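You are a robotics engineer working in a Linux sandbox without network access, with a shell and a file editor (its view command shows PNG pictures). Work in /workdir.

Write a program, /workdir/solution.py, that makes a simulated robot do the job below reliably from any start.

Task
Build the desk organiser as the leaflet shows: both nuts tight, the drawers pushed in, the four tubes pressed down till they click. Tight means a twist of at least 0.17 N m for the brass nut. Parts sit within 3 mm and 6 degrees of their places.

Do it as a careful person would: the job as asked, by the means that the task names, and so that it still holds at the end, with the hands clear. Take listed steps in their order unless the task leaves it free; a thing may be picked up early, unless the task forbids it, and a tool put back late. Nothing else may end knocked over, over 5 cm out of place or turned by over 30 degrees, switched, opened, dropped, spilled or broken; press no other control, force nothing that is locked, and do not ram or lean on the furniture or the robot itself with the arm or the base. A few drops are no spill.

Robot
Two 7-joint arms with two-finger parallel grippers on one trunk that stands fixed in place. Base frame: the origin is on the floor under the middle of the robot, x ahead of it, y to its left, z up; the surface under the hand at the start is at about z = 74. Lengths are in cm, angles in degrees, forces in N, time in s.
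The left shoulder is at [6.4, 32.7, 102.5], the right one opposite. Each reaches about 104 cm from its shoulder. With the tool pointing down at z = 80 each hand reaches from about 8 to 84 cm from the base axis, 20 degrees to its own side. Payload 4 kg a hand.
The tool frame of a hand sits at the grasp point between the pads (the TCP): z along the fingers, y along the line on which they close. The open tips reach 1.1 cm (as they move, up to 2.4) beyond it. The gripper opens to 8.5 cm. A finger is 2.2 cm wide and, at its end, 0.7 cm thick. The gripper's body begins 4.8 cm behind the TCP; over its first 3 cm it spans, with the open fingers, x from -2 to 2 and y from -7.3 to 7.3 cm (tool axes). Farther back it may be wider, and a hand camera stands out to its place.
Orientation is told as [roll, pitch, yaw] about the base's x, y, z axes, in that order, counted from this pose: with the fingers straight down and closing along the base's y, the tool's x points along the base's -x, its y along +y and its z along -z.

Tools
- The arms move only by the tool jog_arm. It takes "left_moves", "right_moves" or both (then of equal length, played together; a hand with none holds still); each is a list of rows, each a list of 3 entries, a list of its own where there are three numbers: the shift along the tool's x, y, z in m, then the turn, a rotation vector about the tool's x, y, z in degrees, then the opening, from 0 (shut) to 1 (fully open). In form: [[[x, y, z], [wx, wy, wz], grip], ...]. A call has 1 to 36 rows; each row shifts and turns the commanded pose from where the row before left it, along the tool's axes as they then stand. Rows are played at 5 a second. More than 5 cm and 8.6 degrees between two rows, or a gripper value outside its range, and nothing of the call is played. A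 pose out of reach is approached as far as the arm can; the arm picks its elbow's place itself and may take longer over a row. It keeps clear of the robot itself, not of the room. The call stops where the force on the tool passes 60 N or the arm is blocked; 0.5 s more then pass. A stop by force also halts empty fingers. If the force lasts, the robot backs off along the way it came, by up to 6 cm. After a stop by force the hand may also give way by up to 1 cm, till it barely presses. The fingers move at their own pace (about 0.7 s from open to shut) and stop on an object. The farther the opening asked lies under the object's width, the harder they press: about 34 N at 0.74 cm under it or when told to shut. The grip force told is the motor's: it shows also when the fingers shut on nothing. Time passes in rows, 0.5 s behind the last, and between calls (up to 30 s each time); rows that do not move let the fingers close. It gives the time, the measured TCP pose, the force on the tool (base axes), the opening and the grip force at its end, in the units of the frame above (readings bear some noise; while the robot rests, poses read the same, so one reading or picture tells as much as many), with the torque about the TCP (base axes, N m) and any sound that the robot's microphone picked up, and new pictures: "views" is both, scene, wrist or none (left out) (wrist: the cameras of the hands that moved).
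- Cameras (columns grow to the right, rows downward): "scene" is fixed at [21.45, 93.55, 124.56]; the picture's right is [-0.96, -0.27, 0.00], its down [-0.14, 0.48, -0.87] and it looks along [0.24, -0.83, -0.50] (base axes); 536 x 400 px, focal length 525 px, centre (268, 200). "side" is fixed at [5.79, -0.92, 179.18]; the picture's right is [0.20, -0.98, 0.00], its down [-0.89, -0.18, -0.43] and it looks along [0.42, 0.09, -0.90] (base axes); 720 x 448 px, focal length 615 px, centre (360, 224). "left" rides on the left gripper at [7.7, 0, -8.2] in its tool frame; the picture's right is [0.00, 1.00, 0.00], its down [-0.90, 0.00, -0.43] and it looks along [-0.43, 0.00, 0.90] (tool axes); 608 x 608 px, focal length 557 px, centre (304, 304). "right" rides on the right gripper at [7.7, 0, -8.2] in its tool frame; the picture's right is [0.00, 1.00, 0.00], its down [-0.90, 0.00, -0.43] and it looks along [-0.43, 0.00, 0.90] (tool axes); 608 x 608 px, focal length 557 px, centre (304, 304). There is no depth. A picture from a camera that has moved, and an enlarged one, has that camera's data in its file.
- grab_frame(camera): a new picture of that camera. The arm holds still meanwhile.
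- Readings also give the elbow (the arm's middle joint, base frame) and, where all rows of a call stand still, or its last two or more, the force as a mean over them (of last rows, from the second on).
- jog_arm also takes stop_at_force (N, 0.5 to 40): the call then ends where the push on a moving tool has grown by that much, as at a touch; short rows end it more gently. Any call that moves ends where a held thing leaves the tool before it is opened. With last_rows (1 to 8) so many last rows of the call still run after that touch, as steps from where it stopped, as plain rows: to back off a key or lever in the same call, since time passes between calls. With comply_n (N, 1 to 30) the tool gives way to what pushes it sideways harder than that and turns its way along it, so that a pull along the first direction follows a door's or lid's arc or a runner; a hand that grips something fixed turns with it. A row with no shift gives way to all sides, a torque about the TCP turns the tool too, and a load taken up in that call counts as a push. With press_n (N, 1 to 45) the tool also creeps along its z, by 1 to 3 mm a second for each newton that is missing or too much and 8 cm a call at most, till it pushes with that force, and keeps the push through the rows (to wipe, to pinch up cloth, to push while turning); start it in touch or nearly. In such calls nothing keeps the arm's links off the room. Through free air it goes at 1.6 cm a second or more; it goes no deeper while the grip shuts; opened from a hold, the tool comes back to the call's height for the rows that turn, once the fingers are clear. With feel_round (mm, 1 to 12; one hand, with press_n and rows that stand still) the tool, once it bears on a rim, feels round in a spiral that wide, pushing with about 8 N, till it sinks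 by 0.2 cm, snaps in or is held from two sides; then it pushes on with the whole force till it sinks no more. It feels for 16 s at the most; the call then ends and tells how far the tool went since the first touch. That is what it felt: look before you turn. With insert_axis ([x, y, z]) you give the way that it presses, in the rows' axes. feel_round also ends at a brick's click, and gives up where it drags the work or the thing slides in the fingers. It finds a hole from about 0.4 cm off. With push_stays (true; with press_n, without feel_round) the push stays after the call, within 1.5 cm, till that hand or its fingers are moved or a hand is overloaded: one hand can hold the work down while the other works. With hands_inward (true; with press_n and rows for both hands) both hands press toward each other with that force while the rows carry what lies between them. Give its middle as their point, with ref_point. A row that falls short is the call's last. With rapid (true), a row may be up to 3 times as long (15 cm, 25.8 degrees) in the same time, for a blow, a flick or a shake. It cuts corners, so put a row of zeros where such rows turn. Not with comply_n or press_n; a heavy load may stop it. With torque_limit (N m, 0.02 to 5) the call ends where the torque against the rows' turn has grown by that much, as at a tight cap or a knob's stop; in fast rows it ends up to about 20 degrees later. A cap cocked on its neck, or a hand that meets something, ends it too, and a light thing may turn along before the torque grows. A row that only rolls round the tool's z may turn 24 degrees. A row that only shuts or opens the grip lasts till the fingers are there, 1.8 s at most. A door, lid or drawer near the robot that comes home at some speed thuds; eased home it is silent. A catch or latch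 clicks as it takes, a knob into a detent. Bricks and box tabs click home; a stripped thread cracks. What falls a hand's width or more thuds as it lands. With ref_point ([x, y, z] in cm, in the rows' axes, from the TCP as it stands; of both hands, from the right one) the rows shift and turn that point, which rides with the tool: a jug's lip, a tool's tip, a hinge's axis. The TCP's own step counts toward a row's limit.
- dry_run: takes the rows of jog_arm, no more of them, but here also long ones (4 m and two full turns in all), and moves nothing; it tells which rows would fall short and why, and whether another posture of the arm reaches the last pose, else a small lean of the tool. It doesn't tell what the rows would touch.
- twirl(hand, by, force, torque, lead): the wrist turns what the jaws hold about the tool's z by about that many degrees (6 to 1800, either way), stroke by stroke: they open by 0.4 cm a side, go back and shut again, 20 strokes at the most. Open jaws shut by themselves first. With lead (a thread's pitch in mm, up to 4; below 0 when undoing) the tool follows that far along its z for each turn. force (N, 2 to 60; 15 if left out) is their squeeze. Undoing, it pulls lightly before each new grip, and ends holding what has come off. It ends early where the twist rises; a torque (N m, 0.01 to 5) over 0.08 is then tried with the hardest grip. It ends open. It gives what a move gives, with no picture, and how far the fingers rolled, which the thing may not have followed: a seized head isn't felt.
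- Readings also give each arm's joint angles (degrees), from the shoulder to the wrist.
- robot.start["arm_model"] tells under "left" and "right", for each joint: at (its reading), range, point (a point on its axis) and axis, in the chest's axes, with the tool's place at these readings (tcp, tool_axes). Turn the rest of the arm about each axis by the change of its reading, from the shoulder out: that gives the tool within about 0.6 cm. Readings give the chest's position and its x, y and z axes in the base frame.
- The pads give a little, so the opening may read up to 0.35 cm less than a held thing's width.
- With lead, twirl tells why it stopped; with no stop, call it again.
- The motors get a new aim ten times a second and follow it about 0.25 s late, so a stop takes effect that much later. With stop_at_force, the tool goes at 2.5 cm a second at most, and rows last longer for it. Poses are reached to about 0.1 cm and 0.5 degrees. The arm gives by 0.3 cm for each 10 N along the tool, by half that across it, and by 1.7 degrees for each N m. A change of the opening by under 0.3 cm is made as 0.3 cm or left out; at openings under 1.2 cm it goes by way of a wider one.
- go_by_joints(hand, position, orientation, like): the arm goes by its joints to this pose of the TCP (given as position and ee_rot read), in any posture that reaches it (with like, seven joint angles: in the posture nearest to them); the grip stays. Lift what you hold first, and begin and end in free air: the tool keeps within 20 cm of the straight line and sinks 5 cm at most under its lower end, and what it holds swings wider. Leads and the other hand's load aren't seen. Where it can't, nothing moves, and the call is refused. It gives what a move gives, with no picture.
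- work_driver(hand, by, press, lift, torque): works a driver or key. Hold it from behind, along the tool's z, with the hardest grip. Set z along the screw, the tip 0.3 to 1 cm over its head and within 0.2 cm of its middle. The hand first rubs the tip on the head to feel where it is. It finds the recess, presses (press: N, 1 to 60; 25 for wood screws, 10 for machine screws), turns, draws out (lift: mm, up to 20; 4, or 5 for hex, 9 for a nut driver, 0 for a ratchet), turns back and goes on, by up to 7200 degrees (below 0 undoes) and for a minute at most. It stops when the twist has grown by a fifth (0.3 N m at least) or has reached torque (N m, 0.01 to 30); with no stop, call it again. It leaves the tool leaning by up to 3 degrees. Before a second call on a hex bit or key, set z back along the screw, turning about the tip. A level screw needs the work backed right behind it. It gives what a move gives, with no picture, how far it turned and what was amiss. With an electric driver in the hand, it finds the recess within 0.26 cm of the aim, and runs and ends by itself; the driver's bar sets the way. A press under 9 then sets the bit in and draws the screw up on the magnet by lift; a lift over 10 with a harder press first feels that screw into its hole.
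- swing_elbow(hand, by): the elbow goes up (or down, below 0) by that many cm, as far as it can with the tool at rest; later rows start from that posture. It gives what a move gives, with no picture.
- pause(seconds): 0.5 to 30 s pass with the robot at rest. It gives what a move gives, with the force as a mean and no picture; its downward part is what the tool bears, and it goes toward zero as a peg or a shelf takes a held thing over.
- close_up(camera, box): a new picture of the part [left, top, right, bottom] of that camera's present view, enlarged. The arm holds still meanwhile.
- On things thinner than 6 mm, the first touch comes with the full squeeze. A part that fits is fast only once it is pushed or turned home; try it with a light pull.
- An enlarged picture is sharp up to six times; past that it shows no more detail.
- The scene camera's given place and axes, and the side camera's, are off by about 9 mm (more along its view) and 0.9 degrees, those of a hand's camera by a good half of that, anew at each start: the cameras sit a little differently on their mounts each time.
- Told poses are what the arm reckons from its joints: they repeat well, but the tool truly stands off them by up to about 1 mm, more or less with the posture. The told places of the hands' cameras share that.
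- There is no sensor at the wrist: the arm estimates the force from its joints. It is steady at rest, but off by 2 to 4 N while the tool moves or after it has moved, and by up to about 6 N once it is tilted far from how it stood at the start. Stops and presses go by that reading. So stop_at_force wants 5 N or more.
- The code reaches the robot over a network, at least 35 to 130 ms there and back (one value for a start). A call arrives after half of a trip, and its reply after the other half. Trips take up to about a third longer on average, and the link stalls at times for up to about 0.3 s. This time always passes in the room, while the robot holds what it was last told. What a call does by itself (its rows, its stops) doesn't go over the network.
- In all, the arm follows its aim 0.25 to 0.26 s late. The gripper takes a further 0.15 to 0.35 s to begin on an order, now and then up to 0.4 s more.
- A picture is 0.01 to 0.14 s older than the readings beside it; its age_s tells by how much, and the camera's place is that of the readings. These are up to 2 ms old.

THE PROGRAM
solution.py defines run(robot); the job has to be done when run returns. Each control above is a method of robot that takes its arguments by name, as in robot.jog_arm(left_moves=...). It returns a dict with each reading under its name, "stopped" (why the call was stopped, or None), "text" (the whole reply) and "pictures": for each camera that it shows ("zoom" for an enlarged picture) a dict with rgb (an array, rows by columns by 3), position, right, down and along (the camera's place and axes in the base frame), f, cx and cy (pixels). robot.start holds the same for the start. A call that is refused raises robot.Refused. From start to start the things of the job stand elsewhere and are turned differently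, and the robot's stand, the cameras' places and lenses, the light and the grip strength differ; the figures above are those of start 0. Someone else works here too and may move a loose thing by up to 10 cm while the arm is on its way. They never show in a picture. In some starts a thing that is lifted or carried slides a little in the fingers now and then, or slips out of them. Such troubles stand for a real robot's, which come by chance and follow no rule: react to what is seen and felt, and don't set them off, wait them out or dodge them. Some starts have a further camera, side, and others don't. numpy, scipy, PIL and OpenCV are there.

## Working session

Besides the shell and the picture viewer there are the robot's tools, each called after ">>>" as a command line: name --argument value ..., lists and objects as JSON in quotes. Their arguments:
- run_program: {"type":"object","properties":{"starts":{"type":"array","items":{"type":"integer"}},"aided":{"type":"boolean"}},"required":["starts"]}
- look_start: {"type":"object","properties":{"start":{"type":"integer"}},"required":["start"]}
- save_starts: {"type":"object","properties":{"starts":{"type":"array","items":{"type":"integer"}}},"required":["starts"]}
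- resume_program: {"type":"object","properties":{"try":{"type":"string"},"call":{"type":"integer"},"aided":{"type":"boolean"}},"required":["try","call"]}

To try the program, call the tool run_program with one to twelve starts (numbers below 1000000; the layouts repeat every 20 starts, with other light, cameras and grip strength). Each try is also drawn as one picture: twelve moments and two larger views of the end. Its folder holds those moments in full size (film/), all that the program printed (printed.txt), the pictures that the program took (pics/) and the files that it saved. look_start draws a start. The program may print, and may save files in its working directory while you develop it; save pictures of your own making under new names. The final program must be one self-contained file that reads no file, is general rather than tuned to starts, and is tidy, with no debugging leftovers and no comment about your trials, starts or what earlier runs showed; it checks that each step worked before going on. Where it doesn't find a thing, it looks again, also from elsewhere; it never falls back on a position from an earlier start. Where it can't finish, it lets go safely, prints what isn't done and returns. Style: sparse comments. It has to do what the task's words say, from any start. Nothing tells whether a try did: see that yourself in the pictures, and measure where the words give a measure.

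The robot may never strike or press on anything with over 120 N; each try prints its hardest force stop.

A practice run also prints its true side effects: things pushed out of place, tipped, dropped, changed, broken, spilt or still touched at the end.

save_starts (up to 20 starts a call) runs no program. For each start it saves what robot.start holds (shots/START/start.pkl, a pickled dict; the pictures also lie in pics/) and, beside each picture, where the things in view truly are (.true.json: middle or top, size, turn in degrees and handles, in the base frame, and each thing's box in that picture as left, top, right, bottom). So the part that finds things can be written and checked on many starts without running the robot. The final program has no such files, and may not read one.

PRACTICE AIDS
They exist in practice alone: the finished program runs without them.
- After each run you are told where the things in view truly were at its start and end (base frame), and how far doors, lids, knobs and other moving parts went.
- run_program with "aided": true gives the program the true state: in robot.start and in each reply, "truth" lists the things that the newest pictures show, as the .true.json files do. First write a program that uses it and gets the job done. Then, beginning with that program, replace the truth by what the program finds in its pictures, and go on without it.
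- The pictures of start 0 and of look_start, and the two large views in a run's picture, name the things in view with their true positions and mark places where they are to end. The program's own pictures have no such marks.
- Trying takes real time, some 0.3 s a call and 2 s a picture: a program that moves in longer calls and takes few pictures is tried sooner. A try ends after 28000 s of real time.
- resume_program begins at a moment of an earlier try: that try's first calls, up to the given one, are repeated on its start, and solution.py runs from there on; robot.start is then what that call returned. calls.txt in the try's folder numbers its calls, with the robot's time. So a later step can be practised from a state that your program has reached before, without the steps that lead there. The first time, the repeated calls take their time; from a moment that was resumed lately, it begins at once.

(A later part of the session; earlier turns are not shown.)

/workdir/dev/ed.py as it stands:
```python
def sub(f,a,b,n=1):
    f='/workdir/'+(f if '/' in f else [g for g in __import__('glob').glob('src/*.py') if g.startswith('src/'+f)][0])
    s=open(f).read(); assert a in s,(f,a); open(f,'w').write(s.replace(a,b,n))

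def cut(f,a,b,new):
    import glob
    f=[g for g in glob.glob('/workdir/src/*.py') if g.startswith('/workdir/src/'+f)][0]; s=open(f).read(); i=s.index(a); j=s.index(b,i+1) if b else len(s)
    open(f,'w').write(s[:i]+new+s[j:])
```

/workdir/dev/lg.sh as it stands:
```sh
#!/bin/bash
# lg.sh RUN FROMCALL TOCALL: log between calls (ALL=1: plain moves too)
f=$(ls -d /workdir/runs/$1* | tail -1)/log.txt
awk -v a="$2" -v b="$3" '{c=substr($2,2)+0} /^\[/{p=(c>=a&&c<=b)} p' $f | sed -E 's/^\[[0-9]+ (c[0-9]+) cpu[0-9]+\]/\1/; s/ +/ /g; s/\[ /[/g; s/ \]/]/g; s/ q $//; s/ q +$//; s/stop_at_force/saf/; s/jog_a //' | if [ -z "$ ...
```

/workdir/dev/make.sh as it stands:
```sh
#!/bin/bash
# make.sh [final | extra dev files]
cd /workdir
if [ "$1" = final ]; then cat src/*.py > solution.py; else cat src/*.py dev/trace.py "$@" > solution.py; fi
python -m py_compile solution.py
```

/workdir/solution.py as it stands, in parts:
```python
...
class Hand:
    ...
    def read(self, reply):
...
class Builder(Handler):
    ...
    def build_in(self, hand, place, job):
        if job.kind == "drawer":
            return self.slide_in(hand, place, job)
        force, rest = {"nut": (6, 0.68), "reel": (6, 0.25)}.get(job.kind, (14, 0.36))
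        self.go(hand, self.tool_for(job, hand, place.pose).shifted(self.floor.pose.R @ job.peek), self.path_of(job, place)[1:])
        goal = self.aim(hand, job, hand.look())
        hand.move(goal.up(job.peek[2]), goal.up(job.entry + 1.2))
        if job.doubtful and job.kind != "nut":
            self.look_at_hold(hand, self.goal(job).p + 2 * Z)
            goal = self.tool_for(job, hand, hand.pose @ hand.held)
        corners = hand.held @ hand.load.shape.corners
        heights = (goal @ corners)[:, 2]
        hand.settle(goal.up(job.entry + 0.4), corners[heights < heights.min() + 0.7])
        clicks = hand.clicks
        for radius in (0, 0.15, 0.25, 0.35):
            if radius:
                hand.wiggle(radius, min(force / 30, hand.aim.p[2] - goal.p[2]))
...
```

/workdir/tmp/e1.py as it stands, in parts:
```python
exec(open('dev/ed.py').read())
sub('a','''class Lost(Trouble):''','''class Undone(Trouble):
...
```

View /workdir/runs/055_start229/film.png

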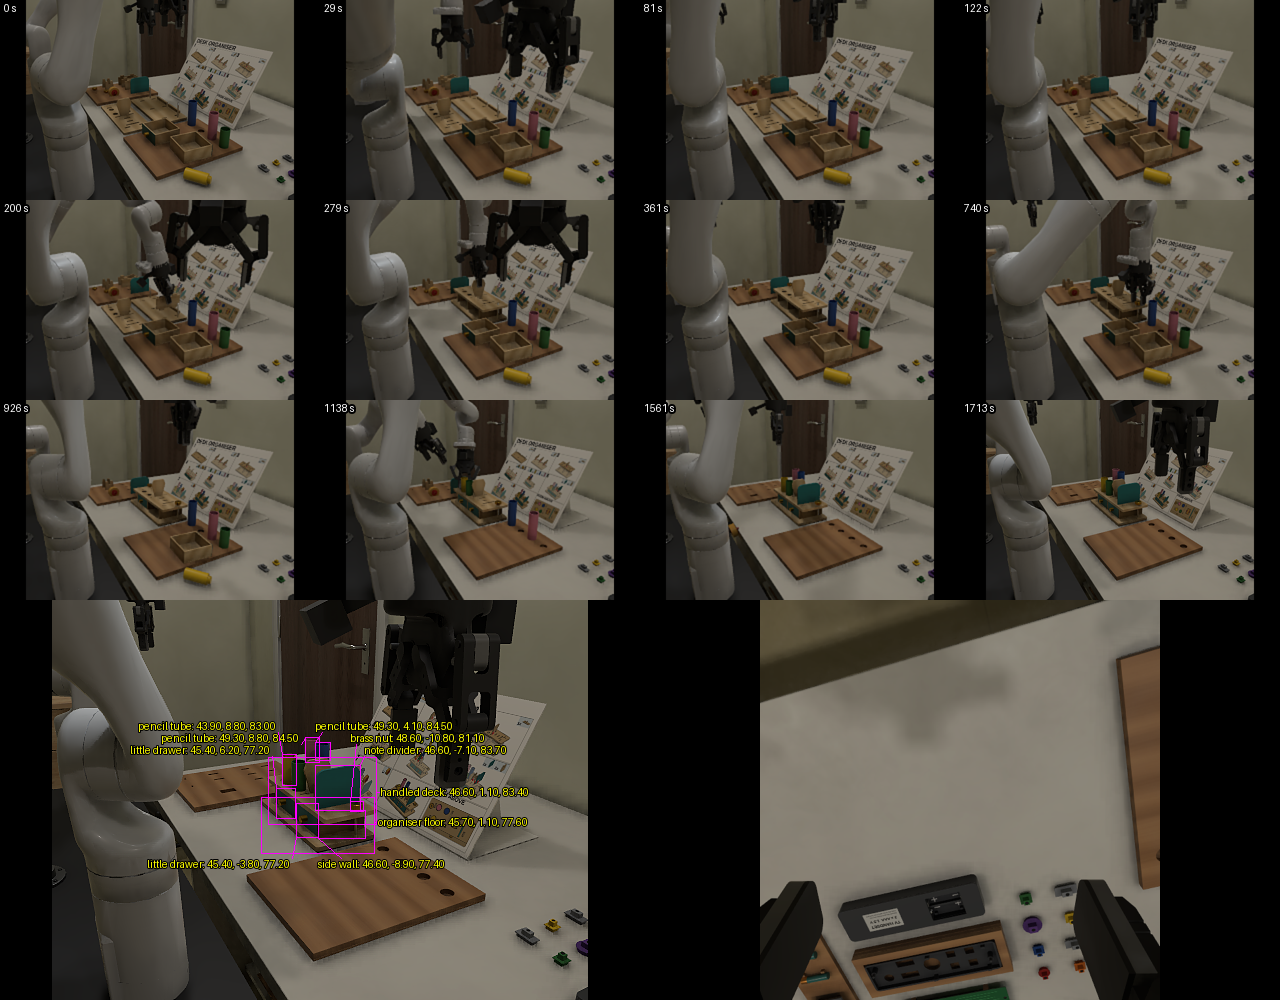

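```bash
cd /workdir; cp solution.py tmp/final_055.py; ls runs/055_start229 runs/055_start229/pics | tail -50 | tr '\n' ' '; tail -150 runs/055_start229/calls.txt | cut -c1-160 | head -120
```

```text
582_right.json 582_right.png 589_right.json 589_right.png 594_left.json 594_left.png 603_left.json 603_left.png 612_right.json 612_right.png 632_left.json 632_left.png 644_right.json 644_right.png 647_right.json 647_right.png 656_left.json 656_left.png 661_left.json 661_left.png 667_right.json 667_right.png 670_right.json 670_right.png 673_right.json 673_right.png 676_right.json 676_right.png 683_left.json 683_left.png 685_left.json 685_left.png 693_left.json 693_left.png 702_left.json 702_left.png 705_left.json 705_left.png 716_right.json 716_right.png 718_right.json 718_right.png 725_right.json 725_right.png 729_left.json 729_left.png 734_right.json 734_right.png 740_right.json 740_right.png 540 1347.9 s jog_arm
541 1348.0 s dry_run
542 1351.6 s jog_arm
543 1351.7 s grab_frame
544 1354.1 s jog_arm
545 1356.0 s jog_arm
546 1356.0 s dry_run
547 1359.6 s jog_arm
548 1359.7 s grab_frame
549 1362.9 s pause
550 1364.0 s pause
551 1365.0 s jog_arm
552 1365.0 s dry_run
553 1368.8 s jog_arm
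554 1369.8 s jog_arm
555 1369.9 s dry_run
556 1372.2 s jog_arm
557 1372.3 s grab_frame
558 1376.0 s jog_arm
559 1393.8 s go_by_joints
560 1393.9 s dry_run
561 1396.9 s jog_arm
562 1397.0 s dry_run
563 1403.4 s jog_arm
564 1404.4 s jog_arm
565 1404.5 s grab_frame
566 1407.0 s pause
567 1408.1 s pause
568 1409.6 s jog_arm
569 1410.9 s jog_arm
570 1412.0 s jog_arm
571 1412.8 s jog_arm
572 1413.7 s jog_arm
573 1415.0 s jog_arm
574 1419.0 s go_by_joints
575 1419.1 s dry_run
576 1422.0 s jog_arm
577 1425.6 s jog_arm
578 1425.7 s dry_run
579 1428.2 s jog_arm
580 1428.3 s grab_frame
581 1432.3 s jog_arm
582 1435.1 s go_by_joints
583 1435.2 s dry_run
584 1438.2 s jog_arm
585 1438.4 s dry_run
586 1444.0 s jog_arm
587 1445.1 s pause
588 1446.2 s pause
589 1448.0 s jog_arm
590 1448.2 s dry_run
591 1454.2 s jog_arm
592 1454.2 s grab_frame
593 1454.3 s dry_run
594 1457.1 s jog_arm
595 1457.2 s grab_frame
596 1465.2 s jog_arm
597 1481.5 s go_by_joints
598 1481.6 s dry_run
599 1484.4 s jog_arm
600 1484.6 s dry_run
601 1492.4 s jog_arm
602 1494.8 s jog_arm
603 1494.9 s grab_frame
604 1497.8 s jog_arm
605 1513.3 s go_by_joints
606 1513.4 s dry_run
607 1515.8 s jog_arm
608 1515.9 s grab_frame
609 1523.4 s dry_run
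610 1527.2 s jog_arm
611 1527.4 s dry_run
612 1536.0 s jog_arm
613 1537.7 s jog_arm
614 1537.8 s grab_frame
615 1538.0 s dry_run
616 1540.7 s jog_arm
617 1540.8 s grab_frame
618 1540.9 s dry_run
619 1544.9 s jog_arm
620 1545.0 s grab_frame
621 1552.0 s dry_run
622 1554.4 s jog_arm
623 1554.5 s grab_frame
624 1561.2 s jog_arm
625 1561.7 s dry_run
626 1566.5 s jog_arm
627 1566.7 s dry_run
628 1573.5 s jog_arm
629 1573.6 s grab_frame
630 1574.7 s jog_arm
631 1574.8 s grab_frame
632 1575.8 s jog_arm
633 1577.6 s jog_arm
634 1578.7 s jog_arm
635 1579.9 s jog_arm
636 1580.4 s dry_run
637 1588.2 s jog_arm
638 1589.2 s jog_arm
639 1589.2 s grab_frame
640 1592.9 s jog_arm
641 1594.1 s jog_arm
642 1595.3 s jog_arm
643 1596.7 s jog_arm
644 1600.5 s jog_arm
645 1613.5 s go_by_joints
646 1613.7 s dry_run
647 1616.2 s jog_arm
648 1616.3 s grab_frame
649 1616.4 s dry_run
650 1619.2 s jog_arm
651 1619.3 s grab_frame
652 1629.5 s jog_arm
653 1632.7 s jog_arm
654 1649.5 s go_by_joints
655 1649.6 s dry_run
656 1652.3 s jog_arm
657 1656.1 s jog_arm
658 1663.1 s go_by_joints
659 1663.2 s dry_run
```

```bash
cd /workdir; grep -n grab_frame runs/055_start229/calls.txt | awk '{print $1,$2}' | sed 's/^[0-9]*://' | awk '{n++; print n, $0}' | tail -36 | tr '\n' ';'; echo; ls runs/055_start229/pics/*.png | xargs -n1 basename | tail -36 | tr '\n' ' '; sed -n 500,548p runs/055_start229/calls.txt | tr '\n' ';'
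```

```text
89 481 1252.2;90 487 1260.2;91 490 1265.2;92 492 1266.4;93 499 1276.3;94 505 1284.2;95 509 1290.2;96 511 1291.6;97 518 1301.3;98 524 1309.7;99 534 1341.3;100 536 1342.7;101 543 1351.7;102 548 1359.7;103 557 1372.3;104 565 1404.5;105 580 1428.3;106 592 1454.2;107 595 1457.2;108 603 1494.9;109 608 1515.9;110 614 1537.8;111 617 1540.8;112 620 1545.0;113 623 1554.5;114 629 1573.6;115 631 1574.8;116 639 1589.2;117 648 1616.3;118 651 1619.3;119 661 1666.7;120 663 1667.9;121 670 1676.8;122 674 1683.1;123 679 1692.5;124 685 1701.1;
525_left.png 531_left.png 535_left.png 537_left.png 544_left.png 550_left.png 554_left.png 556_left.png 563_left.png 569_left.png 580_right.png 582_right.png 589_right.png 594_left.png 603_left.png 612_right.png 632_left.png 644_right.png 647_right.png 656_left.png 661_left.png 667_right.png 670_right.png 673_right.png 676_right.png 683_left.png 685_left.png 693_left.png 702_left.png 705_left.png 716_right.png 718_right.png 725_right.png 729_left.png 734_right.png 740_right.png 500 1278.3 s jog_arm;501 1279.5 s jog_arm;502 1281.7 s jog_arm;503 1282.8 s jog_arm;504 1284.2 s jog_arm;505 1284.2 s grab_frame;506 1287.2 s jog_arm;507 1287.3 s dry_run;508 1290.1 s jog_arm;509 1290.2 s grab_frame;510 1291.6 s jog_arm;511 1291.6 s grab_frame;512 1293.2 s jog_arm;513 1295.0 s jog_arm;514 1296.1 s jog_arm;515 1297.3 s jog_arm;516 1297.5 s dry_run;517 1301.2 s jog_arm;518 1301.3 s grab_frame;519 1303.4 s jog_arm;520 1304.6 s jog_arm;521 1306.8 s jog_arm;522 1308.4 s jog_arm;523 1309.6 s jog_arm;524 1309.7 s grab_frame;525 1317.7 s jog_arm;526 1321.6 s jog_arm;527 1325.0 s go_by_joints;528 1325.1 s dry_run;529 1327.8 s jog_arm;530 1332.3 s jog_arm;531 1336.4 s go_by_joints;532 1336.5 s dry_run;533 1341.2 s jog_arm;534 1341.3 s grab_frame;535 1342.6 s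 jog_arm;536 1342.7 s grab_frame;537 1343.7 s jog_arm;538 1345.5 s jog_arm;539 1346.7 s jog_arm;540 1347.9 s jog_arm;541 1348.0 s dry_run;542 1351.6 s jog_arm;543 1351.7 s grab_frame;544 1354.1 s jog_arm;545 1356.0 s jog_arm;546 1356.0 s dry_run;547 1359.6 s jog_arm;548 1359.7 s grab_frame;
```

```bash
cd /workdir; python3 - <<'E'
from PIL import Image, ImageDraw
names=['582_right','589_right','594_left','603_left','612_right','632_left','693_left','725_right']
W=Image.new('RGB',(1600,800))
for i,n in enumerate(names):
    im=Image.open(f'runs/055_start229/pics/{n}.png').resize((400,400)); ImageDraw.Draw(im).text((5,5),n,fill='yellow'); W.paste(im,(i%4*400,i//4*400))
W.save('tmp/a.png')
E
```

```text
(no output)
```

View /workdir/tmp/a.png

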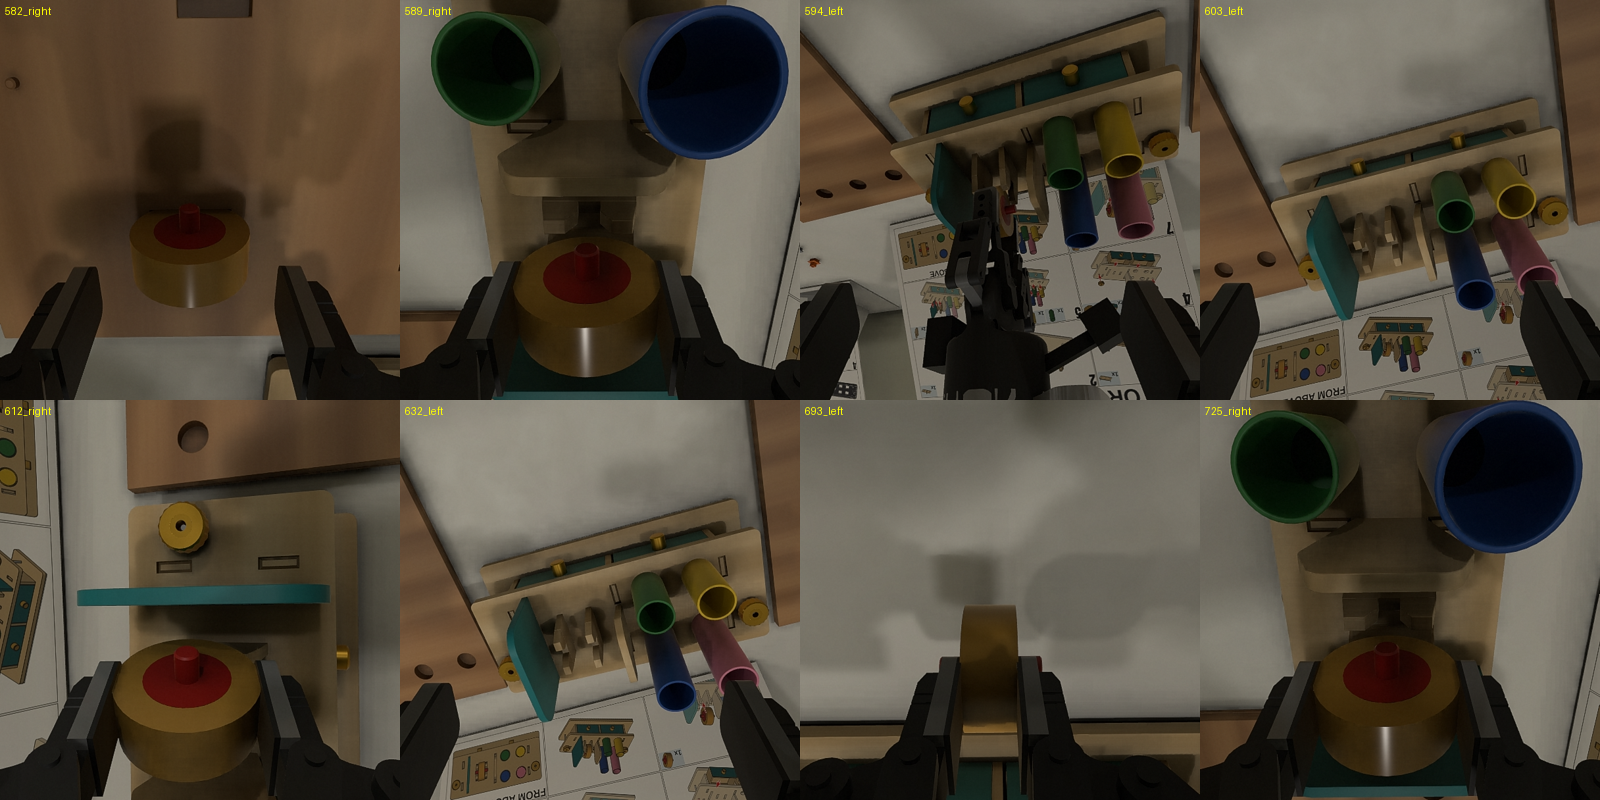

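```bash
cd /workdir; for d in runs/05[124]_*; do echo "$d: $(grep -E 'HARNESS|has turned|JOB' $d/log.txt | sed -E 's/^\[[0-9]+ (c[0-9]+) cpu[0-9]+\] +/\1 /' | awk '/JOB/{s=0;next} /HARNESS swing/{s++;next} /HARNESS/{next} /has turned/{ if (s>0) {s--; t++} else printf "FALSE? %s %s; ", $1,$3" "$4 } END{print "true",t}')"; done; sed -n '/^def slides/,/^def shoves/p' src/e_vision.py
```

```text
runs/051_start219: true 
runs/052_start1040: true 
runs/052_start1041: true 
runs/052_start1042: true 
runs/052_start1043: true 
runs/054_start1044: FALSE? c363 green tube:; true 2
runs/054_start1045: FALSE? c887 divider: the; true 7
runs/054_start1046: FALSE? c692 inner cheek:; true 5
runs/054_start1047: true 5
runs/054_start1048: true 1
runs/054_start1050: FALSE? c183 left wall:; true 2
def slides(view, shape, pose, point, tool, blockers, any_way=False):
    """The best-looking poses of a held shape that has slid down between the pads, or turned a little there."""
    ticks = np.arange(-2.1, 2.2, 0.15)
    steps = np.array([s for s in itertools.product(ticks, ticks, np.arange(-24, 25, 3))
                      if any_way or (s[1] > -0.1 and abs(s[0]) < min(0.2 + 0.6 * s[1], 1))])
    return best_of(view, shape, pose, *between_pads(pose, point, tool, steps), steps / (0.35, 0.35, 7), blockers, 0.1)


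def swings(view, shape, pose, point, tool):
    """The best-looking poses of a held shape that has swung far round between the pads."""
    ticks = np.arange(-1.5, 1.6, 0.3)
    steps = np.array(list(itertools.product(ticks, ticks, np.arange(-120, 121, 5))))
    R, p = between_pads(pose, point, tool, steps)
    merit = (np.minimum(colour_merit(view, shape, some(shape.skin, 80), R, p), 0.9)
             * edge_merit(view, shape, some(shape.edges, 200), R, p, 0.2))
    return peaks(merit, R, p, steps / (0.7, 0.7, 12), 5)


def shoves(view, shape, pose, blockers):
```

```bash
cd /workdir; for a in "1044 345 364" "1045 868 888" "1046 672 693" "1050 165 184"; do set -- $a; echo "== $1"; ALL=1 W=170 dev/lg.sh 054_start$1 $2 $3 | grep -E "FIT|PRINT|HARNESS|in tool|look|PICK|MEET|PASS" | grep -v -E "base organiser|off " | tail -12; done
```

```text
== 1044
c353 look 67 right [53.71 15.86 88.76] y131.6 t179.4
c353 PRINT green tube: the green has turned in the fingers
c359 look 68 right [54.22 14.81 90.29] y116.3 t156.5
c359 FIT 115 SLID green [68] [54.08 15.08 82.93] y-63.7 t5.6 q0.40 s0.69 c0.54 n89 d[0.46 -0.01 -0.22 0.1 -5.16 -0.02]
c359 in tool [-0.61 -0. 3.2] [-0.1 -5.11 -0.04] [0.58, 0.63, 0.62, 0.63, 0.61]
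c363 look 69 left [44.4 22.98 98.97] y141.7 t160.2
c363 PRINT green tube: the green has turned in the fingers
== 1045
c874 look 165 right [57.61 0.21 103.23] y165.0 t177.4
c874 FIT 243 fit drawer [165] [67.56 5.68 75.3] y-3.2 t0.0 q0.84 s0.95 c0.83 n93 d[0.01 0.08 0. 0.02 0.01 0.]
c874 FIT 244 fit drawer [165] [67. -4.38 75.3] y-3.4 t0.1 q0.72 s0.81 c0.83 n95 d[0. -0. 0. -0.02 0. -0.23]
c874 FIT 245 fit cheek [165] [67.66 -2.22 80.36] y-3.2 t0.4 q0.88 s0.89 c0.95 n233 d[0.05 -0.01 -0.04 -0.17 -0.34 -0.03]
c874 FIT 246 fit cheek [165] [67.5 -5.01 80.35] y-3.6 t0.4 q0.95 s0.97 c0.95 n233 d[0.03 -0. -0.05 -0.31 -0.23 -0.39]
c881 look 166 left [66.24 -7.39 90.17] y176.5 t140.9
c881 FIT 247 SLID divider [166] [66.6 -7.37 83.17] y177.0 t6.6 q0.80 s0.87 c0.87 n85 d[0.85 -0.04 -0.1 -0.38 -6.58 0.17]
c881 in tool [0.27 -0. 1.89] [-0.33 6.68 0.22] [0.62, 0.77, 0.73, 0.72, 0.79]
c887 look 167 right [62.83 -25.03 98.79] y-103.4 t150.1
c887 PRINT divider: the divider has turned in the fingers
== 1046
c680 look 129 right [52.16 -11.28 88.68] y172.4 t179.8
c680 PRINT inner cheek: the cheek has turned in the fingers
c686 look 130 right [51.39 -11.2 90.39] y172.4 t169.0
c686 FIT 177 SLID cheek [130] [51.99 -11.29 83.67] y-7.6 t5.9 q0.44 s0.50 c0.84 n87 d[-0.18 -0.01 0.44 -0.22 -5.97 0.04]
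c686 in tool [-1.53 -0. 3.54] [0.08 -0.44 -0.04] [0.5, 0.71, 0.5, 0.58, 0.57]
c692 look 131 left [51.58 3.38 96.7] y92.3 t149.9
c692 PRINT inner cheek: the cheek has turned in the fingers
== 1050
c173 look 35 left [45.46 -0.76 82.55] y-179.0 t164.8
c173 PRINT left wall: the wall has turned in the fingers
c179 look 36 left [43.5 -0.83 82.71] y-179.1 t141.2
c179 FIT 40 SLID wall [36] [45.75 -0.84 77.03] y-179.1 t0.5 q0.69 s0.77 c0.82 n154 d[0.19 0.04 -1.69 0.02 -0.5 -0.19]
c179 in tool [0.28 -0.01 3.98] [0.05 0.67 0.14] [0.71, 0.63, 0.79, 0.53, 0.77]
c183 look 37 right [43.11 -16.67 94.05] y-98.7 t149.9
c183 PRINT left wall: the wall has turned in the fingers
```

```bash
cd /workdir; cat > tmp/e.py <<'E'
exec(open('dev/ed.py').read())
sub('j', '''        if job.doubtful and job.kind != "nut":
''', '''        # From the side, a finger hides a nut or the reel.
        if job.doubtful and job.kind not in ("nut", "reel"):
''')
E
python3 tmp/e.py; dev/make.sh final; diff tmp/final_055.py solution.py
```

```text
2359c2359,2360
<         if job.doubtful and job.kind != "nut":
---
>         # From the side, a finger hides a nut or the reel.
>         if job.doubtful and job.kind not in ("nut", "reel"):
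```

>>> run_program --starts '[230,231,232,233,234,235,236,237,238,239]'

```text
start 230: the program ran to its end; ended at 1450 s after 557 calls; force stops 0; side effects: none; picture: runs/056_start230/film.png
truly, at the start (base frame, cm): organiser floor middle [45.1, -8.8, 77.6], turned -89.0 degrees; handled deck middle [29.5, -8.5, 77.9], turned -90.0 degrees; side wall middle [47.3, 26.8, 77.4], turned -91.0 degrees; side wall middle [47.3, 22.3, 77.4], turned -91.0 degrees; side wall middle [47.2, 17.8, 77.4], turned -91.0 degrees; little drawer middle [32.3, -30.8, 77.2], turned -180.0 degrees; little drawer middle [30.3, -42.4, 77.2], turned 88.0 degrees; forked cheek middle [35.8, 26.9, 77.1], turned -91.0 degrees; forked cheek middle [35.8, 22.4, 77.1], turned -91.0 degrees; tape reel middle [34.7, 13.4, 76.9], turned -91.0 degrees; note divider middle [47.2, 11.3, 78.6], turned -91.0 degrees; brass nut middle [28.8, 28.8, 76.0], turned -74.0 degrees; brass nut middle [28.2, 19.9, 76.0], turned 89.0 degrees; pencil tube middle [49.0, -40.3, 79.4], turned 90.0 degrees; pencil tube middle [49.0, -29.1, 79.4], turned 90.0 degrees; pencil tube middle [38.8, -53.3, 75.5], turned 180.0 degrees
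truly, at the end (base frame, cm): organiser floor middle [45.2, -8.8, 77.6], turned -89.0 degrees; handled deck middle [46.0, -8.8, 83.4], turned -89.0 degrees; side wall middle [45.9, 1.2, 77.4], turned -89.0 degrees; side wall middle [46.0, -8.8, 77.4], turned -89.0 degrees; side wall middle [46.2, -18.8, 77.4], turned -89.0 degrees; little drawer middle [44.8, -3.9, 77.2], turned -89.0 degrees; little drawer middle [44.9, -13.8, 77.2], turned -89.0 degrees; forked cheek middle [46.1, -14.4, 82.2], turned -89.0 degrees; forked cheek middle [46.1, -11.5, 82.2], turned -89.0 degrees; tape reel middle [46.2, -13.0, 83.5], turned -89.0 degrees; note divider middle [46.2, -16.9, 83.7], turned -89.0 degrees; brass nut middle [48.2, -20.7, 81.1], turned -30.0 degrees; brass nut middle [47.8, 3.1, 81.1], turned 47.0 degrees; pencil tube middle [48.6, -1.0, 84.5], turned 60.0 degrees; pencil tube middle [48.7, -5.7, 84.5], turned 121.0 degrees; pencil tube middle [43.2, -1.1, 83.0], turned 32.0 degrees
The organiser is built.

start 231: the program ran to its end; ended at 1347 s after 590 calls; force stops 0; side effects: none; picture: runs/056_start231/film.png
truly, at the start (base frame, cm): organiser floor middle [44.0, 1.3, 77.6], turned -90.0 degrees; handled deck middle [29.9, 1.9, 77.9], turned -88.0 degrees; side wall middle [47.6, 38.1, 77.4], turned -97.0 degrees; side wall middle [47.0, 33.6, 77.4], turned -97.0 degrees; side wall middle [46.5, 29.1, 77.4], turned -97.0 degrees; little drawer middle [34.3, -21.4, 77.2], turned -90.0 degrees; little drawer middle [31.8, -34.0, 77.2], turned -134.0 degrees; forked cheek middle [36.1, 39.4, 77.1], turned -97.0 degrees; forked cheek middle [35.6, 34.9, 77.1], turned -97.0 degrees; tape reel middle [33.6, 26.1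, 76.9], turned -97.0 degrees; note divider middle [45.8, 22.7, 78.6], turned -97.0 degrees; brass nut middle [30.8, 35.5, 76.0], turned -10.0 degrees; brass nut middle [30.0, 31.2, 76.0], turned 1.0 degrees; pencil tube middle [49.0, -30.3, 79.4], turned 90.0 degrees; pencil tube middle [49.0, -19.1, 79.4], turned 90.0 degrees; pencil tube middle [43.3, -42.6, 75.5], turned -167.0 degrees
truly, at the end (base frame, cm): organiser floor middle [44.2, 1.6, 77.6], turned -90.0 degrees; handled deck middle [45.1, 1.6, 83.4], turned -90.0 degrees; side wall middle [45.1, 11.5, 77.4], turned -90.0 degrees; side wall middle [45.1, 1.6, 77.4], turned -90.0 degrees; side wall middle [45.1, -8.4, 77.4], turned -90.0 degrees; little drawer middle [44.0, 6.6, 77.2], turned -90.0 degrees; little drawer middle [43.9, -3.5, 77.2], turned -90.0 degrees; forked cheek middle [45.1, -4.1, 82.2], turned -90.0 degrees; forked cheek middle [45.1, -1.2, 82.2], turned -90.0 degrees; tape reel middle [45.0, -2.5, 83.5], turned -90.0 degrees; note divider middle [45.1, -6.6, 83.7], turned -90.0 degrees; brass nut middle [47.0, -10.3, 81.1], turned 40.0 degrees; brass nut middle [47.1, 13.5, 81.1], turned -89.0 degrees; pencil tube middle [47.8, 9.3, 84.5], turned 128.0 degrees; pencil tube middle [47.8, 4.6, 84.5], turned 134.0 degrees; pencil tube middle [42.4, 9.3, 83.0], turned 44.0 degrees
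left nut: the nut does not go into its place
The organiser is built.

start 232: the program ran to its end; ended at 1431 s after 592 calls; force stops 0; side effects: none; picture: runs/056_start232/film.png
truly, at the start (base frame, cm): organiser floor middle [60.6, 11.0, 77.6], turned -90.0 degrees; handled deck middle [45.0, 11.0, 77.9], turned -90.0 degrees; side wall middle [63.6, 48.3, 77.4], turned -88.0 degrees; side wall middle [63.8, 43.8, 77.4], turned -88.0 degrees; side wall middle [64.0, 39.3, 77.4], turned -88.0 degrees; little drawer middle [49.3, -11.4, 77.2], turned -90.0 degrees; little drawer middle [47.2, -25.5, 77.2], turned 20.0 degrees; forked cheek middle [52.1, 47.9, 77.1], turned -88.0 degrees; forked cheek middle [52.3, 43.4, 77.1], turned -88.0 degrees; tape reel middle [51.6, 34.4, 76.9], turned -88.0 degrees; note divider middle [64.2, 32.8, 78.6], turned -88.0 degrees; brass nut middle [44.7, 46.6, 76.0], turned 92.0 degrees; brass nut middle [53.5, 39.4, 76.0], turned 89.0 degrees; pencil tube middle [64.0, -20.3, 79.4], turned 90.0 degrees; pencil tube middle [64.0, -9.1, 79.4], turned 90.0 degrees; pencil tube middle [60.4, -33.8, 75.5], turned 156.0 degrees
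truly, at the end (base frame, cm): organiser floor middle [60.8, 11.0, 77.6], turned -90.0 degrees; handled deck middle [61.7, 11.0, 83.4], turned -90.0 degrees; side wall middle [61.6, 21.0, 77.4], turned -90.0 degrees; side wall middle [61.7, 11.0, 77.4], turned -90.0 degrees; side wall middle [61.7, 1.0, 77.4], turned -90.0 degrees; little drawer middle [60.5, 16.0, 77.2], turned -90.0 degrees; little drawer middle [60.5, 6.1, 77.2], turned -90.0 degrees; forked cheek middle [61.7, 5.4, 82.2], turned -90.0 degrees; forked cheek middle [61.7, 8.2, 82.2], turned -90.0 degrees; tape reel middle [61.7, 6.8, 83.5], turned -90.0 degrees; note divider middle [61.7, 2.8, 83.7], turned -90.0 degrees; brass nut middle [63.7, -0.9, 81.1], turned -66.0 degrees; brass nut middle [63.6, 22.9, 81.1], turned 83.0 degrees; pencil tube middle [64.3, 18.7, 84.5], turned 75.0 degrees; pencil tube middle [64.4, 14.0, 84.5], turned 135.0 degrees; pencil tube middle [58.9, 18.7, 83.0], turned 31.0 degrees
The organiser is built.

start 233: the program ran to its end; ended at 1400 s after 576 calls; force stops 0; side effects: none; picture: runs/056_start233/film.png
truly, at the start (base frame, cm): organiser floor middle [45.7, -9.0, 77.6], turned -90.0 degrees; handled deck middle [30.0, -9.0, 77.9], turned -90.0 degrees; side wall middle [46.3, 27.2, 77.4], turned -88.0 degrees; side wall middle [46.5, 22.8, 77.4], turned -88.0 degrees; side wall middle [46.6, 18.3, 77.4], turned -88.0 degrees; little drawer middle [32.9, -32.3, 77.2], turned -89.0 degrees; little drawer middle [36.7, -44.1, 77.2], turned 84.0 degrees; forked cheek middle [34.8, 26.9, 77.1], turned -88.0 degrees; forked cheek middle [35.0, 22.4, 77.1], turned -88.0 degrees; tape reel middle [34.2, 13.4, 76.9], turned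 -88.0 degrees; note divider middle [46.8, 11.8, 78.6], turned -88.0 degrees; brass nut middle [27.4, 25.7, 76.0], turned 92.0 degrees; brass nut middle [27.5, 19.7, 76.0], turned 92.0 degrees; pencil tube middle [55.1, -46.9, 75.5], turned -16.0 degrees; pencil tube middle [47.6, -29.8, 79.4], turned 91.0 degrees; pencil tube middle [47.7, -35.4, 77.9], turned 91.0 degrees
truly, at the end (base frame, cm): organiser floor middle [45.8, -9.0, 77.6], turned -90.0 degrees; handled deck middle [46.7, -9.0, 83.4], turned -90.0 degrees; side wall middle [46.7, 1.0, 77.4], turned -90.0 degrees; side wall middle [46.6, -9.0, 77.4], turned -90.0 degrees; side wall middle [46.6, -19.0, 77.4], turned -90.0 degrees; little drawer middle [45.5, -4.0, 77.2], turned -90.0 degrees; little drawer middle [45.5, -14.0, 77.2], turned -90.0 degrees; forked cheek middle [46.7, -14.6, 82.2], turned -90.0 degrees; forked cheek middle [46.7, -11.8, 82.2], turned -90.0 degrees; tape reel middle [46.6, -13.3, 83.5], turned -90.0 degrees; note divider middle [46.6, -17.2, 83.7], turned -90.0 degrees; brass nut middle [48.6, -20.9, 81.1], turned 140.0 degrees; brass nut middle [48.7, 2.9, 81.1], turned 50.0 degrees; pencil tube middle [49.4, -1.3, 84.5], turned 53.0 degrees; pencil tube middle [49.4, -6.0, 84.5], turned 121.0 degrees; pencil tube middle [44.0, -1.3, 83.0], turned 90.0 degrees
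inner cheek: the cheek slipped out of the fingers
The organiser is built.

start 234: the program ran to its end; ended at 1325 s after 561 calls; force stops 0; side effects: none; picture: runs/056_start234/film.png
truly, at the start (base frame, cm): organiser floor middle [59.0, 11.4, 77.6], turned -91.0 degrees; handled deck middle [45.0, 11.0, 77.9], turned -90.0 degrees; side wall middle [62.1, 47.3, 77.4], turned -89.0 degrees; side wall middle [62.1, 42.8, 77.4], turned -89.0 degrees; side wall middle [62.1, 38.3, 77.4], turned -89.0 degrees; little drawer middle [46.5, -10.4, 77.2], turned 164.0 degrees; little drawer middle [46.2, -28.0, 77.2], turned -65.0 degrees; forked cheek middle [50.6, 47.2, 77.1], turned -89.0 degrees; forked cheek middle [50.6, 42.7, 77.1], turned -89.0 degrees; tape reel middle [49.7, 33.7, 76.9], turned -89.0 degrees; note divider middle [62.2, 31.8, 78.6], turned -89.0 degrees; brass nut middle [52.8, 39.0, 76.0], turned -29.0 degrees; brass nut middle [43.3, 51.5, 75.2], turned -6.0 degrees; pencil tube middle [64.1, -19.8, 79.4], turned 91.0 degrees; pencil tube middle [63.9, -8.6, 79.4], turned 91.0 degrees; pencil tube middle [64.0, -14.2, 77.9], turned 91.0 degrees
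truly, at the end (base frame, cm): organiser floor middle [59.0, 11.7, 77.6], turned -91.0 degrees; handled deck middle [59.8, 11.7, 83.4], turned -91.0 degrees; side wall middle [60.1, 21.7, 77.4], turned -91.0 degrees; side wall middle [59.8, 11.7, 77.4], turned -92.0 degrees; side wall middle [59.6, 1.7, 77.4], turned -91.0 degrees; little drawer middle [58.8, 16.7, 77.2], turned -91.0 degrees; little drawer middle [58.6, 6.7, 77.2], turned -91.0 degrees; forked cheek middle [59.7, 6.1, 82.2], turned -91.0 degrees; forked cheek middle [59.8, 8.9, 82.2], turned -91.0 degrees; tape reel middle [59.7, 7.5, 83.5], turned -91.0 degrees; note divider middle [59.7, 3.5, 83.7], turned -91.0 degrees; brass nut middle [62.1, 23.5, 81.1], turned -49.0 degrees; brass nut middle [61.5, -0.3, 81.1], turned 17.0 degrees; pencil tube middle [62.7, 19.3, 84.5], turned 135.0 degrees; pencil tube middle [62.6, 14.6, 84.5], turned 120.0 degrees; pencil tube middle [57.3, 19.4, 83.0], turned 104.0 degrees
left drawer: the drawer lies otherwise than it seemed
left drawer: the drawer lies otherwise than it seemed
The organiser is built.

start 235: the program ran to its end; ended at 1580 s after 637 calls; force stops 0; side effects: none; picture: runs/056_start235/film.png
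truly, at the start (base frame, cm): organiser floor middle [61.9, 1.7, 77.6], turned -87.0 degrees; handled deck middle [45.0, 1.0, 77.9], turned -90.0 degrees; side wall middle [63.4, 38.2, 77.4], turned -95.0 degrees; side wall middle [63.0, 33.7, 77.4], turned -95.0 degrees; side wall middle [62.7, 29.2, 77.4], turned -95.0 degrees; little drawer middle [44.2, -24.1, 77.2], turned -44.0 degrees; little drawer middle [49.2, -39.3, 77.2], turned -76.0 degrees; forked cheek middle [52.0, 39.1, 77.1], turned -95.0 degrees; forked cheek middle [51.6, 34.6, 77.1], turned -95.0 degrees; tape reel middle [49.8, 25.8, 76.9], turned -95.0 degrees; note divider middle [62.1, 22.7, 78.6], turned -95.0 degrees; brass nut middle [46.6, 36.5, 76.0], turned 171.0 degrees; brass nut middle [43.9, 32.8, 76.0], turned 85.0 degrees; pencil tube middle [65.6, -29.0, 79.4], turned 100.0 degrees; pencil tube middle [63.8, -18.0, 79.4], turned 100.0 degrees; pencil tube middle [58.7, -41.5, 75.5], turned -81.0 degrees
truly, at the end (base frame, cm): organiser floor middle [62.0, 1.7, 77.6], turned -88.0 degrees; handled deck middle [62.9, 1.7, 83.4], turned -88.0 degrees; side wall middle [62.5, 11.7, 77.4], turned -88.0 degrees; side wall middle [62.8, 1.7, 77.4], turned -88.0 degrees; side wall middle [63.2, -8.3, 77.4], turned -88.0 degrees; little drawer middle [61.5, 6.8, 77.2], turned -88.0 degrees; little drawer middle [61.8, -3.3, 77.2], turned -88.0 degrees; forked cheek middle [63.1, -3.9, 82.2], turned -88.0 degrees; forked cheek middle [63.0, -1.1, 82.2], turned -88.0 degrees; tape reel middle [63.0, -2.6, 83.5], turned -88.0 degrees; note divider middle [63.1, -6.5, 83.7], turned -88.0 degrees; brass nut middle [65.2, -10.1, 81.1], turned -169.0 degrees; brass nut middle [64.4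, 13.6, 81.1], turned 33.0 degrees; pencil tube middle [65.3, 9.5, 84.5], turned 147.0 degrees; pencil tube middle [65.5, 4.8, 84.5], turned 132.0 degrees; pencil tube middle [59.9, 9.3, 83.0], turned 18.0 degrees
The organiser is built.

start 236: the program ran to its end; ended at 1226 s after 503 calls; force stops 0; side effects: none; picture: runs/056_start236/film.png
truly, at the start (base frame, cm): organiser floor middle [57.0, -4.1, 77.6], turned -84.0 degrees; handled deck middle [41.1, -3.7, 77.9], turned -92.0 degrees; side wall middle [55.9, 32.9, 77.4], turned -88.0 degrees; side wall middle [56.1, 28.4, 77.4], turned -88.0 degrees; side wall middle [56.2, 23.9, 77.4], turned -88.0 degrees; little drawer middle [40.8, -28.6, 77.2], turned -169.0 degrees; little drawer middle [50.7, -40.5, 77.2], turned 178.0 degrees; forked cheek middle [44.4, 32.5, 77.1], turned -88.0 degrees; forked cheek middle [44.6, 28.0, 77.1], turned -88.0 degrees; tape reel middle [43.9, 19.0, 76.9], turned -88.0 degrees; note divider middle [56.4, 17.4, 78.6], turned -88.0 degrees; brass nut middle [39.1, 30.7, 76.0], turned -58.0 degrees; brass nut middle [37.1, 25.3, 76.0], turned 92.0 degrees; pencil tube middle [61.5, -35.5, 79.4], turned 94.0 degrees; pencil tube middle [60.6, -24.3, 79.4], turned 94.0 degrees; pencil tube middle [61.0, -29.9, 77.9], turned 94.0 degrees
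truly, at the end (base frame, cm): organiser floor middle [57.1, -4.1, 77.6], turned -85.0 degrees; handled deck middle [58.0, -4.0, 83.4], turned -85.0 degrees; side wall middle [57.1, 6.0, 77.4], turned -85.0 degrees; side wall middle [58.0, -4.0, 77.4], turned -85.0 degrees; side wall middle [59.0, -13.9, 77.4], turned -85.0 degrees; little drawer middle [56.4, 0.8, 77.2], turned -85.0 degrees; little drawer middle [57.3, -9.1, 77.2], turned -85.0 degrees; forked cheek middle [58.6, -9.5, 82.2], turned -84.0 degrees; forked cheek middle [58.3, -6.8, 82.2], turned -84.0 degrees; tape reel middle [58.4, -8.1, 83.5], turned -84.0 degrees; note divider middle [58.8, -12.2, 83.7], turned -84.0 degrees; brass nut middle [61.1, -15.7, 81.1], turned -28.0 degrees; brass nut middle [58.9, 8.0, 81.1], turned -33.0 degrees; pencil tube middle [60.0, 4.0, 84.5], turned 70.0 degrees; pencil tube middle [60.4, -0.7, 84.5], turned 130.0 degrees; pencil tube middle [54.6, 3.4, 83.0], turned 99.0 degrees
The organiser is built.

start 237: the program ran to its end; ended at 1238 s after 552 calls; force stops 0; side effects: none; picture: runs/056_start237/film.png
truly, at the start (base frame, cm): organiser floor middle [50.7, -4.0, 77.6], turned -90.0 degrees; handled deck middle [35.0, -4.0, 77.9], turned -90.0 degrees; side wall middle [53.6, 32.0, 77.4], turned -95.0 degrees; side wall middle [53.2, 27.5, 77.4], turned -95.0 degrees; side wall middle [52.9, 23.1, 77.4], turned -95.0 degrees; little drawer middle [39.3, -26.4, 77.2], turned -90.0 degrees; little drawer middle [35.1, -39.2, 77.2], turned 131.0 degrees; forked cheek middle [42.1, 32.9, 77.1], turned -95.0 degrees; forked cheek middle [41.8, 28.5, 77.1], turned -95.0 degrees; tape reel middle [40.0, 19.6, 76.9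], turned -95.0 degrees; note divider middle [52.3, 16.6, 78.6], turned -95.0 degrees; brass nut middle [43.5, 39.2, 74.7], turned 177.0 degrees; brass nut middle [34.3, 30.7, 76.0], turned 58.0 degrees; pencil tube middle [54.0, -35.3, 79.4], turned 90.0 degrees; pencil tube middle [54.0, -24.1, 79.4], turned 90.0 degrees; pencil tube middle [56.0, -47.7, 75.5], turned -155.0 degrees
truly, at the end (base frame, cm): organiser floor middle [50.7, -4.0, 77.6], turned -90.0 degrees; handled deck middle [35.0, -4.0, 77.9], turned -90.0 degrees; side wall middle [53.6, 32.0, 77.4], turned -95.0 degrees; side wall middle [53.2, 27.5, 77.4], turned -95.0 degrees; side wall middle [52.9, 23.1, 77.4], turned -95.0 degrees; little drawer middle [39.3, -26.4, 77.2], turned -90.0 degrees; little drawer middle [35.1, -39.2, 77.2], turned 131.0 degrees; forked cheek middle [42.1, 32.9, 77.1], turned -95.0 degrees; forked cheek middle [41.8, 28.5, 77.1], turned -95.0 degrees; tape reel middle [40.0, 19.6, 76.9], turned -95.0 degrees; note divider middle [52.3, 16.6, 78.6], turned -95.0 degrees; brass nut middle [43.5, 39.2, 74.7], turned 177.0 degrees; brass nut middle [34.3, 30.7, 76.0], turned 58.0 degrees; pencil tube middle [54.0, -35.3, 79.4], turned 90.0 degrees; pencil tube middle [54.0, -24.1, 79.4], turned 90.0 degrees; pencil tube middle [56.0, -47.7, 75.5], turned -155.0 degrees
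survey: the left camera's pictures do not agree
survey: the left camera's pictures do not agree
survey: the left camera's pictures do not agree
survey: the left camera's pictures do not agree
survey: the left camera's pictures do not agree
survey: the left camera's pictures do not agree
survey: the left camera's pictures do not agree
survey: the left camera's pictures do not agree
survey: the left camera's pictures do not agree
survey: the left camera's pictures do not agree
survey: the left camera's pictures do not agree
survey: the left camera's pictures do not agree
survey: the left camera's pictures do not agree
survey: the left camera's pictures do not agree
survey: given up
Not done: right wall, middle wall, left wall, deck, left nut, right nut, left drawer, right drawer, green tube, yellow tube, blue tube, pink tube, inner cheek, outer cheek, divider, reel

start 238: the program ran to its end; ended at 1370 s after 570 calls; force stops 0; side effects: none; picture: runs/056_start238/film.png
truly, at the start (base frame, cm): organiser floor middle [65.7, -4.0, 77.6], turned -90.0 degrees; handled deck middle [50.0, -4.0, 77.9], turned -90.0 degrees; side wall middle [66.7, 31.7, 77.4], turned -93.0 degrees; side wall middle [66.5, 27.2, 77.4], turned -93.0 degrees; side wall middle [66.3, 22.7, 77.4], turned -93.0 degrees; little drawer middle [52.1, -27.7, 77.2], turned 174.0 degrees; little drawer middle [55.0, -39.3, 77.2], turned -89.0 degrees; forked cheek middle [55.2, 32.3, 77.1], turned -93.0 degrees; forked cheek middle [55.0, 27.8, 77.1], turned -93.0 degrees; tape reel middle [53.5, 18.9, 76.9], turned -93.0 degrees; note divider middle [65.9, 16.2, 78.6], turned -93.0 degrees; brass nut middle [48.6, 34.0, 76.0], turned -69.0 degrees; brass nut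 middle [47.4, 25.7, 76.0], turned 87.0 degrees; pencil tube middle [69.6, -35.7, 79.4], turned 91.0 degrees; pencil tube middle [69.4, -24.5, 79.4], turned 91.0 degrees; pencil tube middle [61.9, -49.2, 75.5], turned -5.0 degrees
truly, at the end (base frame, cm): organiser floor middle [65.7, -4.0, 77.6], turned -90.0 degrees; handled deck middle [66.6, -3.9, 83.4], turned -90.0 degrees; side wall middle [66.5, 6.0, 77.4], turned -90.0 degrees; side wall middle [66.6, -4.0, 77.4], turned -90.0 degrees; side wall middle [66.7, -14.0, 77.4], turned -90.0 degrees; little drawer middle [65.4, 1.0, 77.2], turned -90.0 degrees; little drawer middle [65.4, -8.9, 77.2], turned -90.0 degrees; forked cheek middle [66.7, -9.5, 82.2], turned -90.0 degrees; forked cheek middle [66.6, -6.7, 82.2], turned -90.0 degrees; tape reel middle [66.6, -8.0, 83.5], turned -89.0 degrees; note divider middle [66.6, -12.1, 83.7], turned -89.0 degrees; brass nut middle [68.6, -15.9, 81.1], turned -19.0 degrees; brass nut middle [68.5, 7.9, 81.1], turned 45.0 degrees; pencil tube middle [69.2, 3.8, 84.5], turned 136.0 degrees; pencil tube middle [69.3, -0.9, 84.5], turned 121.0 degrees; pencil tube middle [63.8, 3.7, 83.0], turned 135.0 degrees
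The organiser is built.

start 239: the program ran to its end; ended at 1331 s after 557 calls; force stops 0; side effects: none; picture: runs/056_start239/film.png
truly, at the start (base frame, cm): organiser floor middle [64.9, 11.7, 77.6], turned -94.0 degrees; handled deck middle [50.0, 11.0, 77.9], turned -90.0 degrees; side wall middle [67.7, 47.6, 77.4], turned -93.0 degrees; side wall middle [67.4, 43.1, 77.4], turned -93.0 degrees; side wall middle [67.2, 38.6, 77.4], turned -93.0 degrees; little drawer middle [54.5, -11.4, 77.2], turned -89.0 degrees; little drawer middle [49.2, -27.2, 77.2], turned -87.0 degrees; forked cheek middle [56.2, 48.3, 77.1], turned -93.0 degrees; forked cheek middle [56.0, 43.8, 77.1], turned -93.0 degrees; tape reel middle [54.4, 34.9, 76.9], turned -93.0 degrees; note divider middle [66.8, 32.2, 78.6], turned -93.0 degrees; brass nut middle [53.7, 40.5, 76.0], turned -83.0 degrees; brass nut middle [48.3, 41.8, 76.0], turned 87.0 degrees; pencil tube middle [69.4, -20.0, 79.4], turned 91.0 degrees; pencil tube middle [69.2, -8.8, 79.4], turned 91.0 degrees; pencil tube middle [59.5, -33.4, 75.5], turned 147.0 degrees
truly, at the end (base frame, cm): organiser floor middle [65.0, 11.8, 77.6], turned -94.0 degrees; handled deck middle [65.9, 11.7, 83.4], turned -94.0 degrees; side wall middle [66.6, 21.7, 77.4], turned -94.0 degrees; side wall middle [65.9, 11.7, 77.4], turned -94.0 degrees; side wall middle [65.2, 1.8, 77.4], turned -94.0 degrees; little drawer middle [65.1, 16.9, 77.2], turned -94.0 degrees; little drawer middle [64.4, 6.9, 77.2], turned -94.0 degrees; forked cheek middle [65.5, 6.2, 82.2], turned -94.0 degrees; forked cheek middle [65.7, 8.9, 82.2], turned -94.0 degrees; tape reel middle [65.6, 7.6, 83.5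], turned -94.0 degrees; note divider middle [65.3, 3.6, 83.7], turned -94.0 degrees; brass nut middle [68.8, 23.4, 81.1], turned -161.0 degrees; brass nut middle [67.0, -0.3, 81.1], turned 132.0 degrees; pencil tube middle [69.1, 19.2, 84.5], turned 72.0 degrees; pencil tube middle [68.8, 14.5, 84.5], turned 147.0 degrees; pencil tube middle [63.7, 19.6, 83.0], turned 25.0 degrees
The organiser is built.
```

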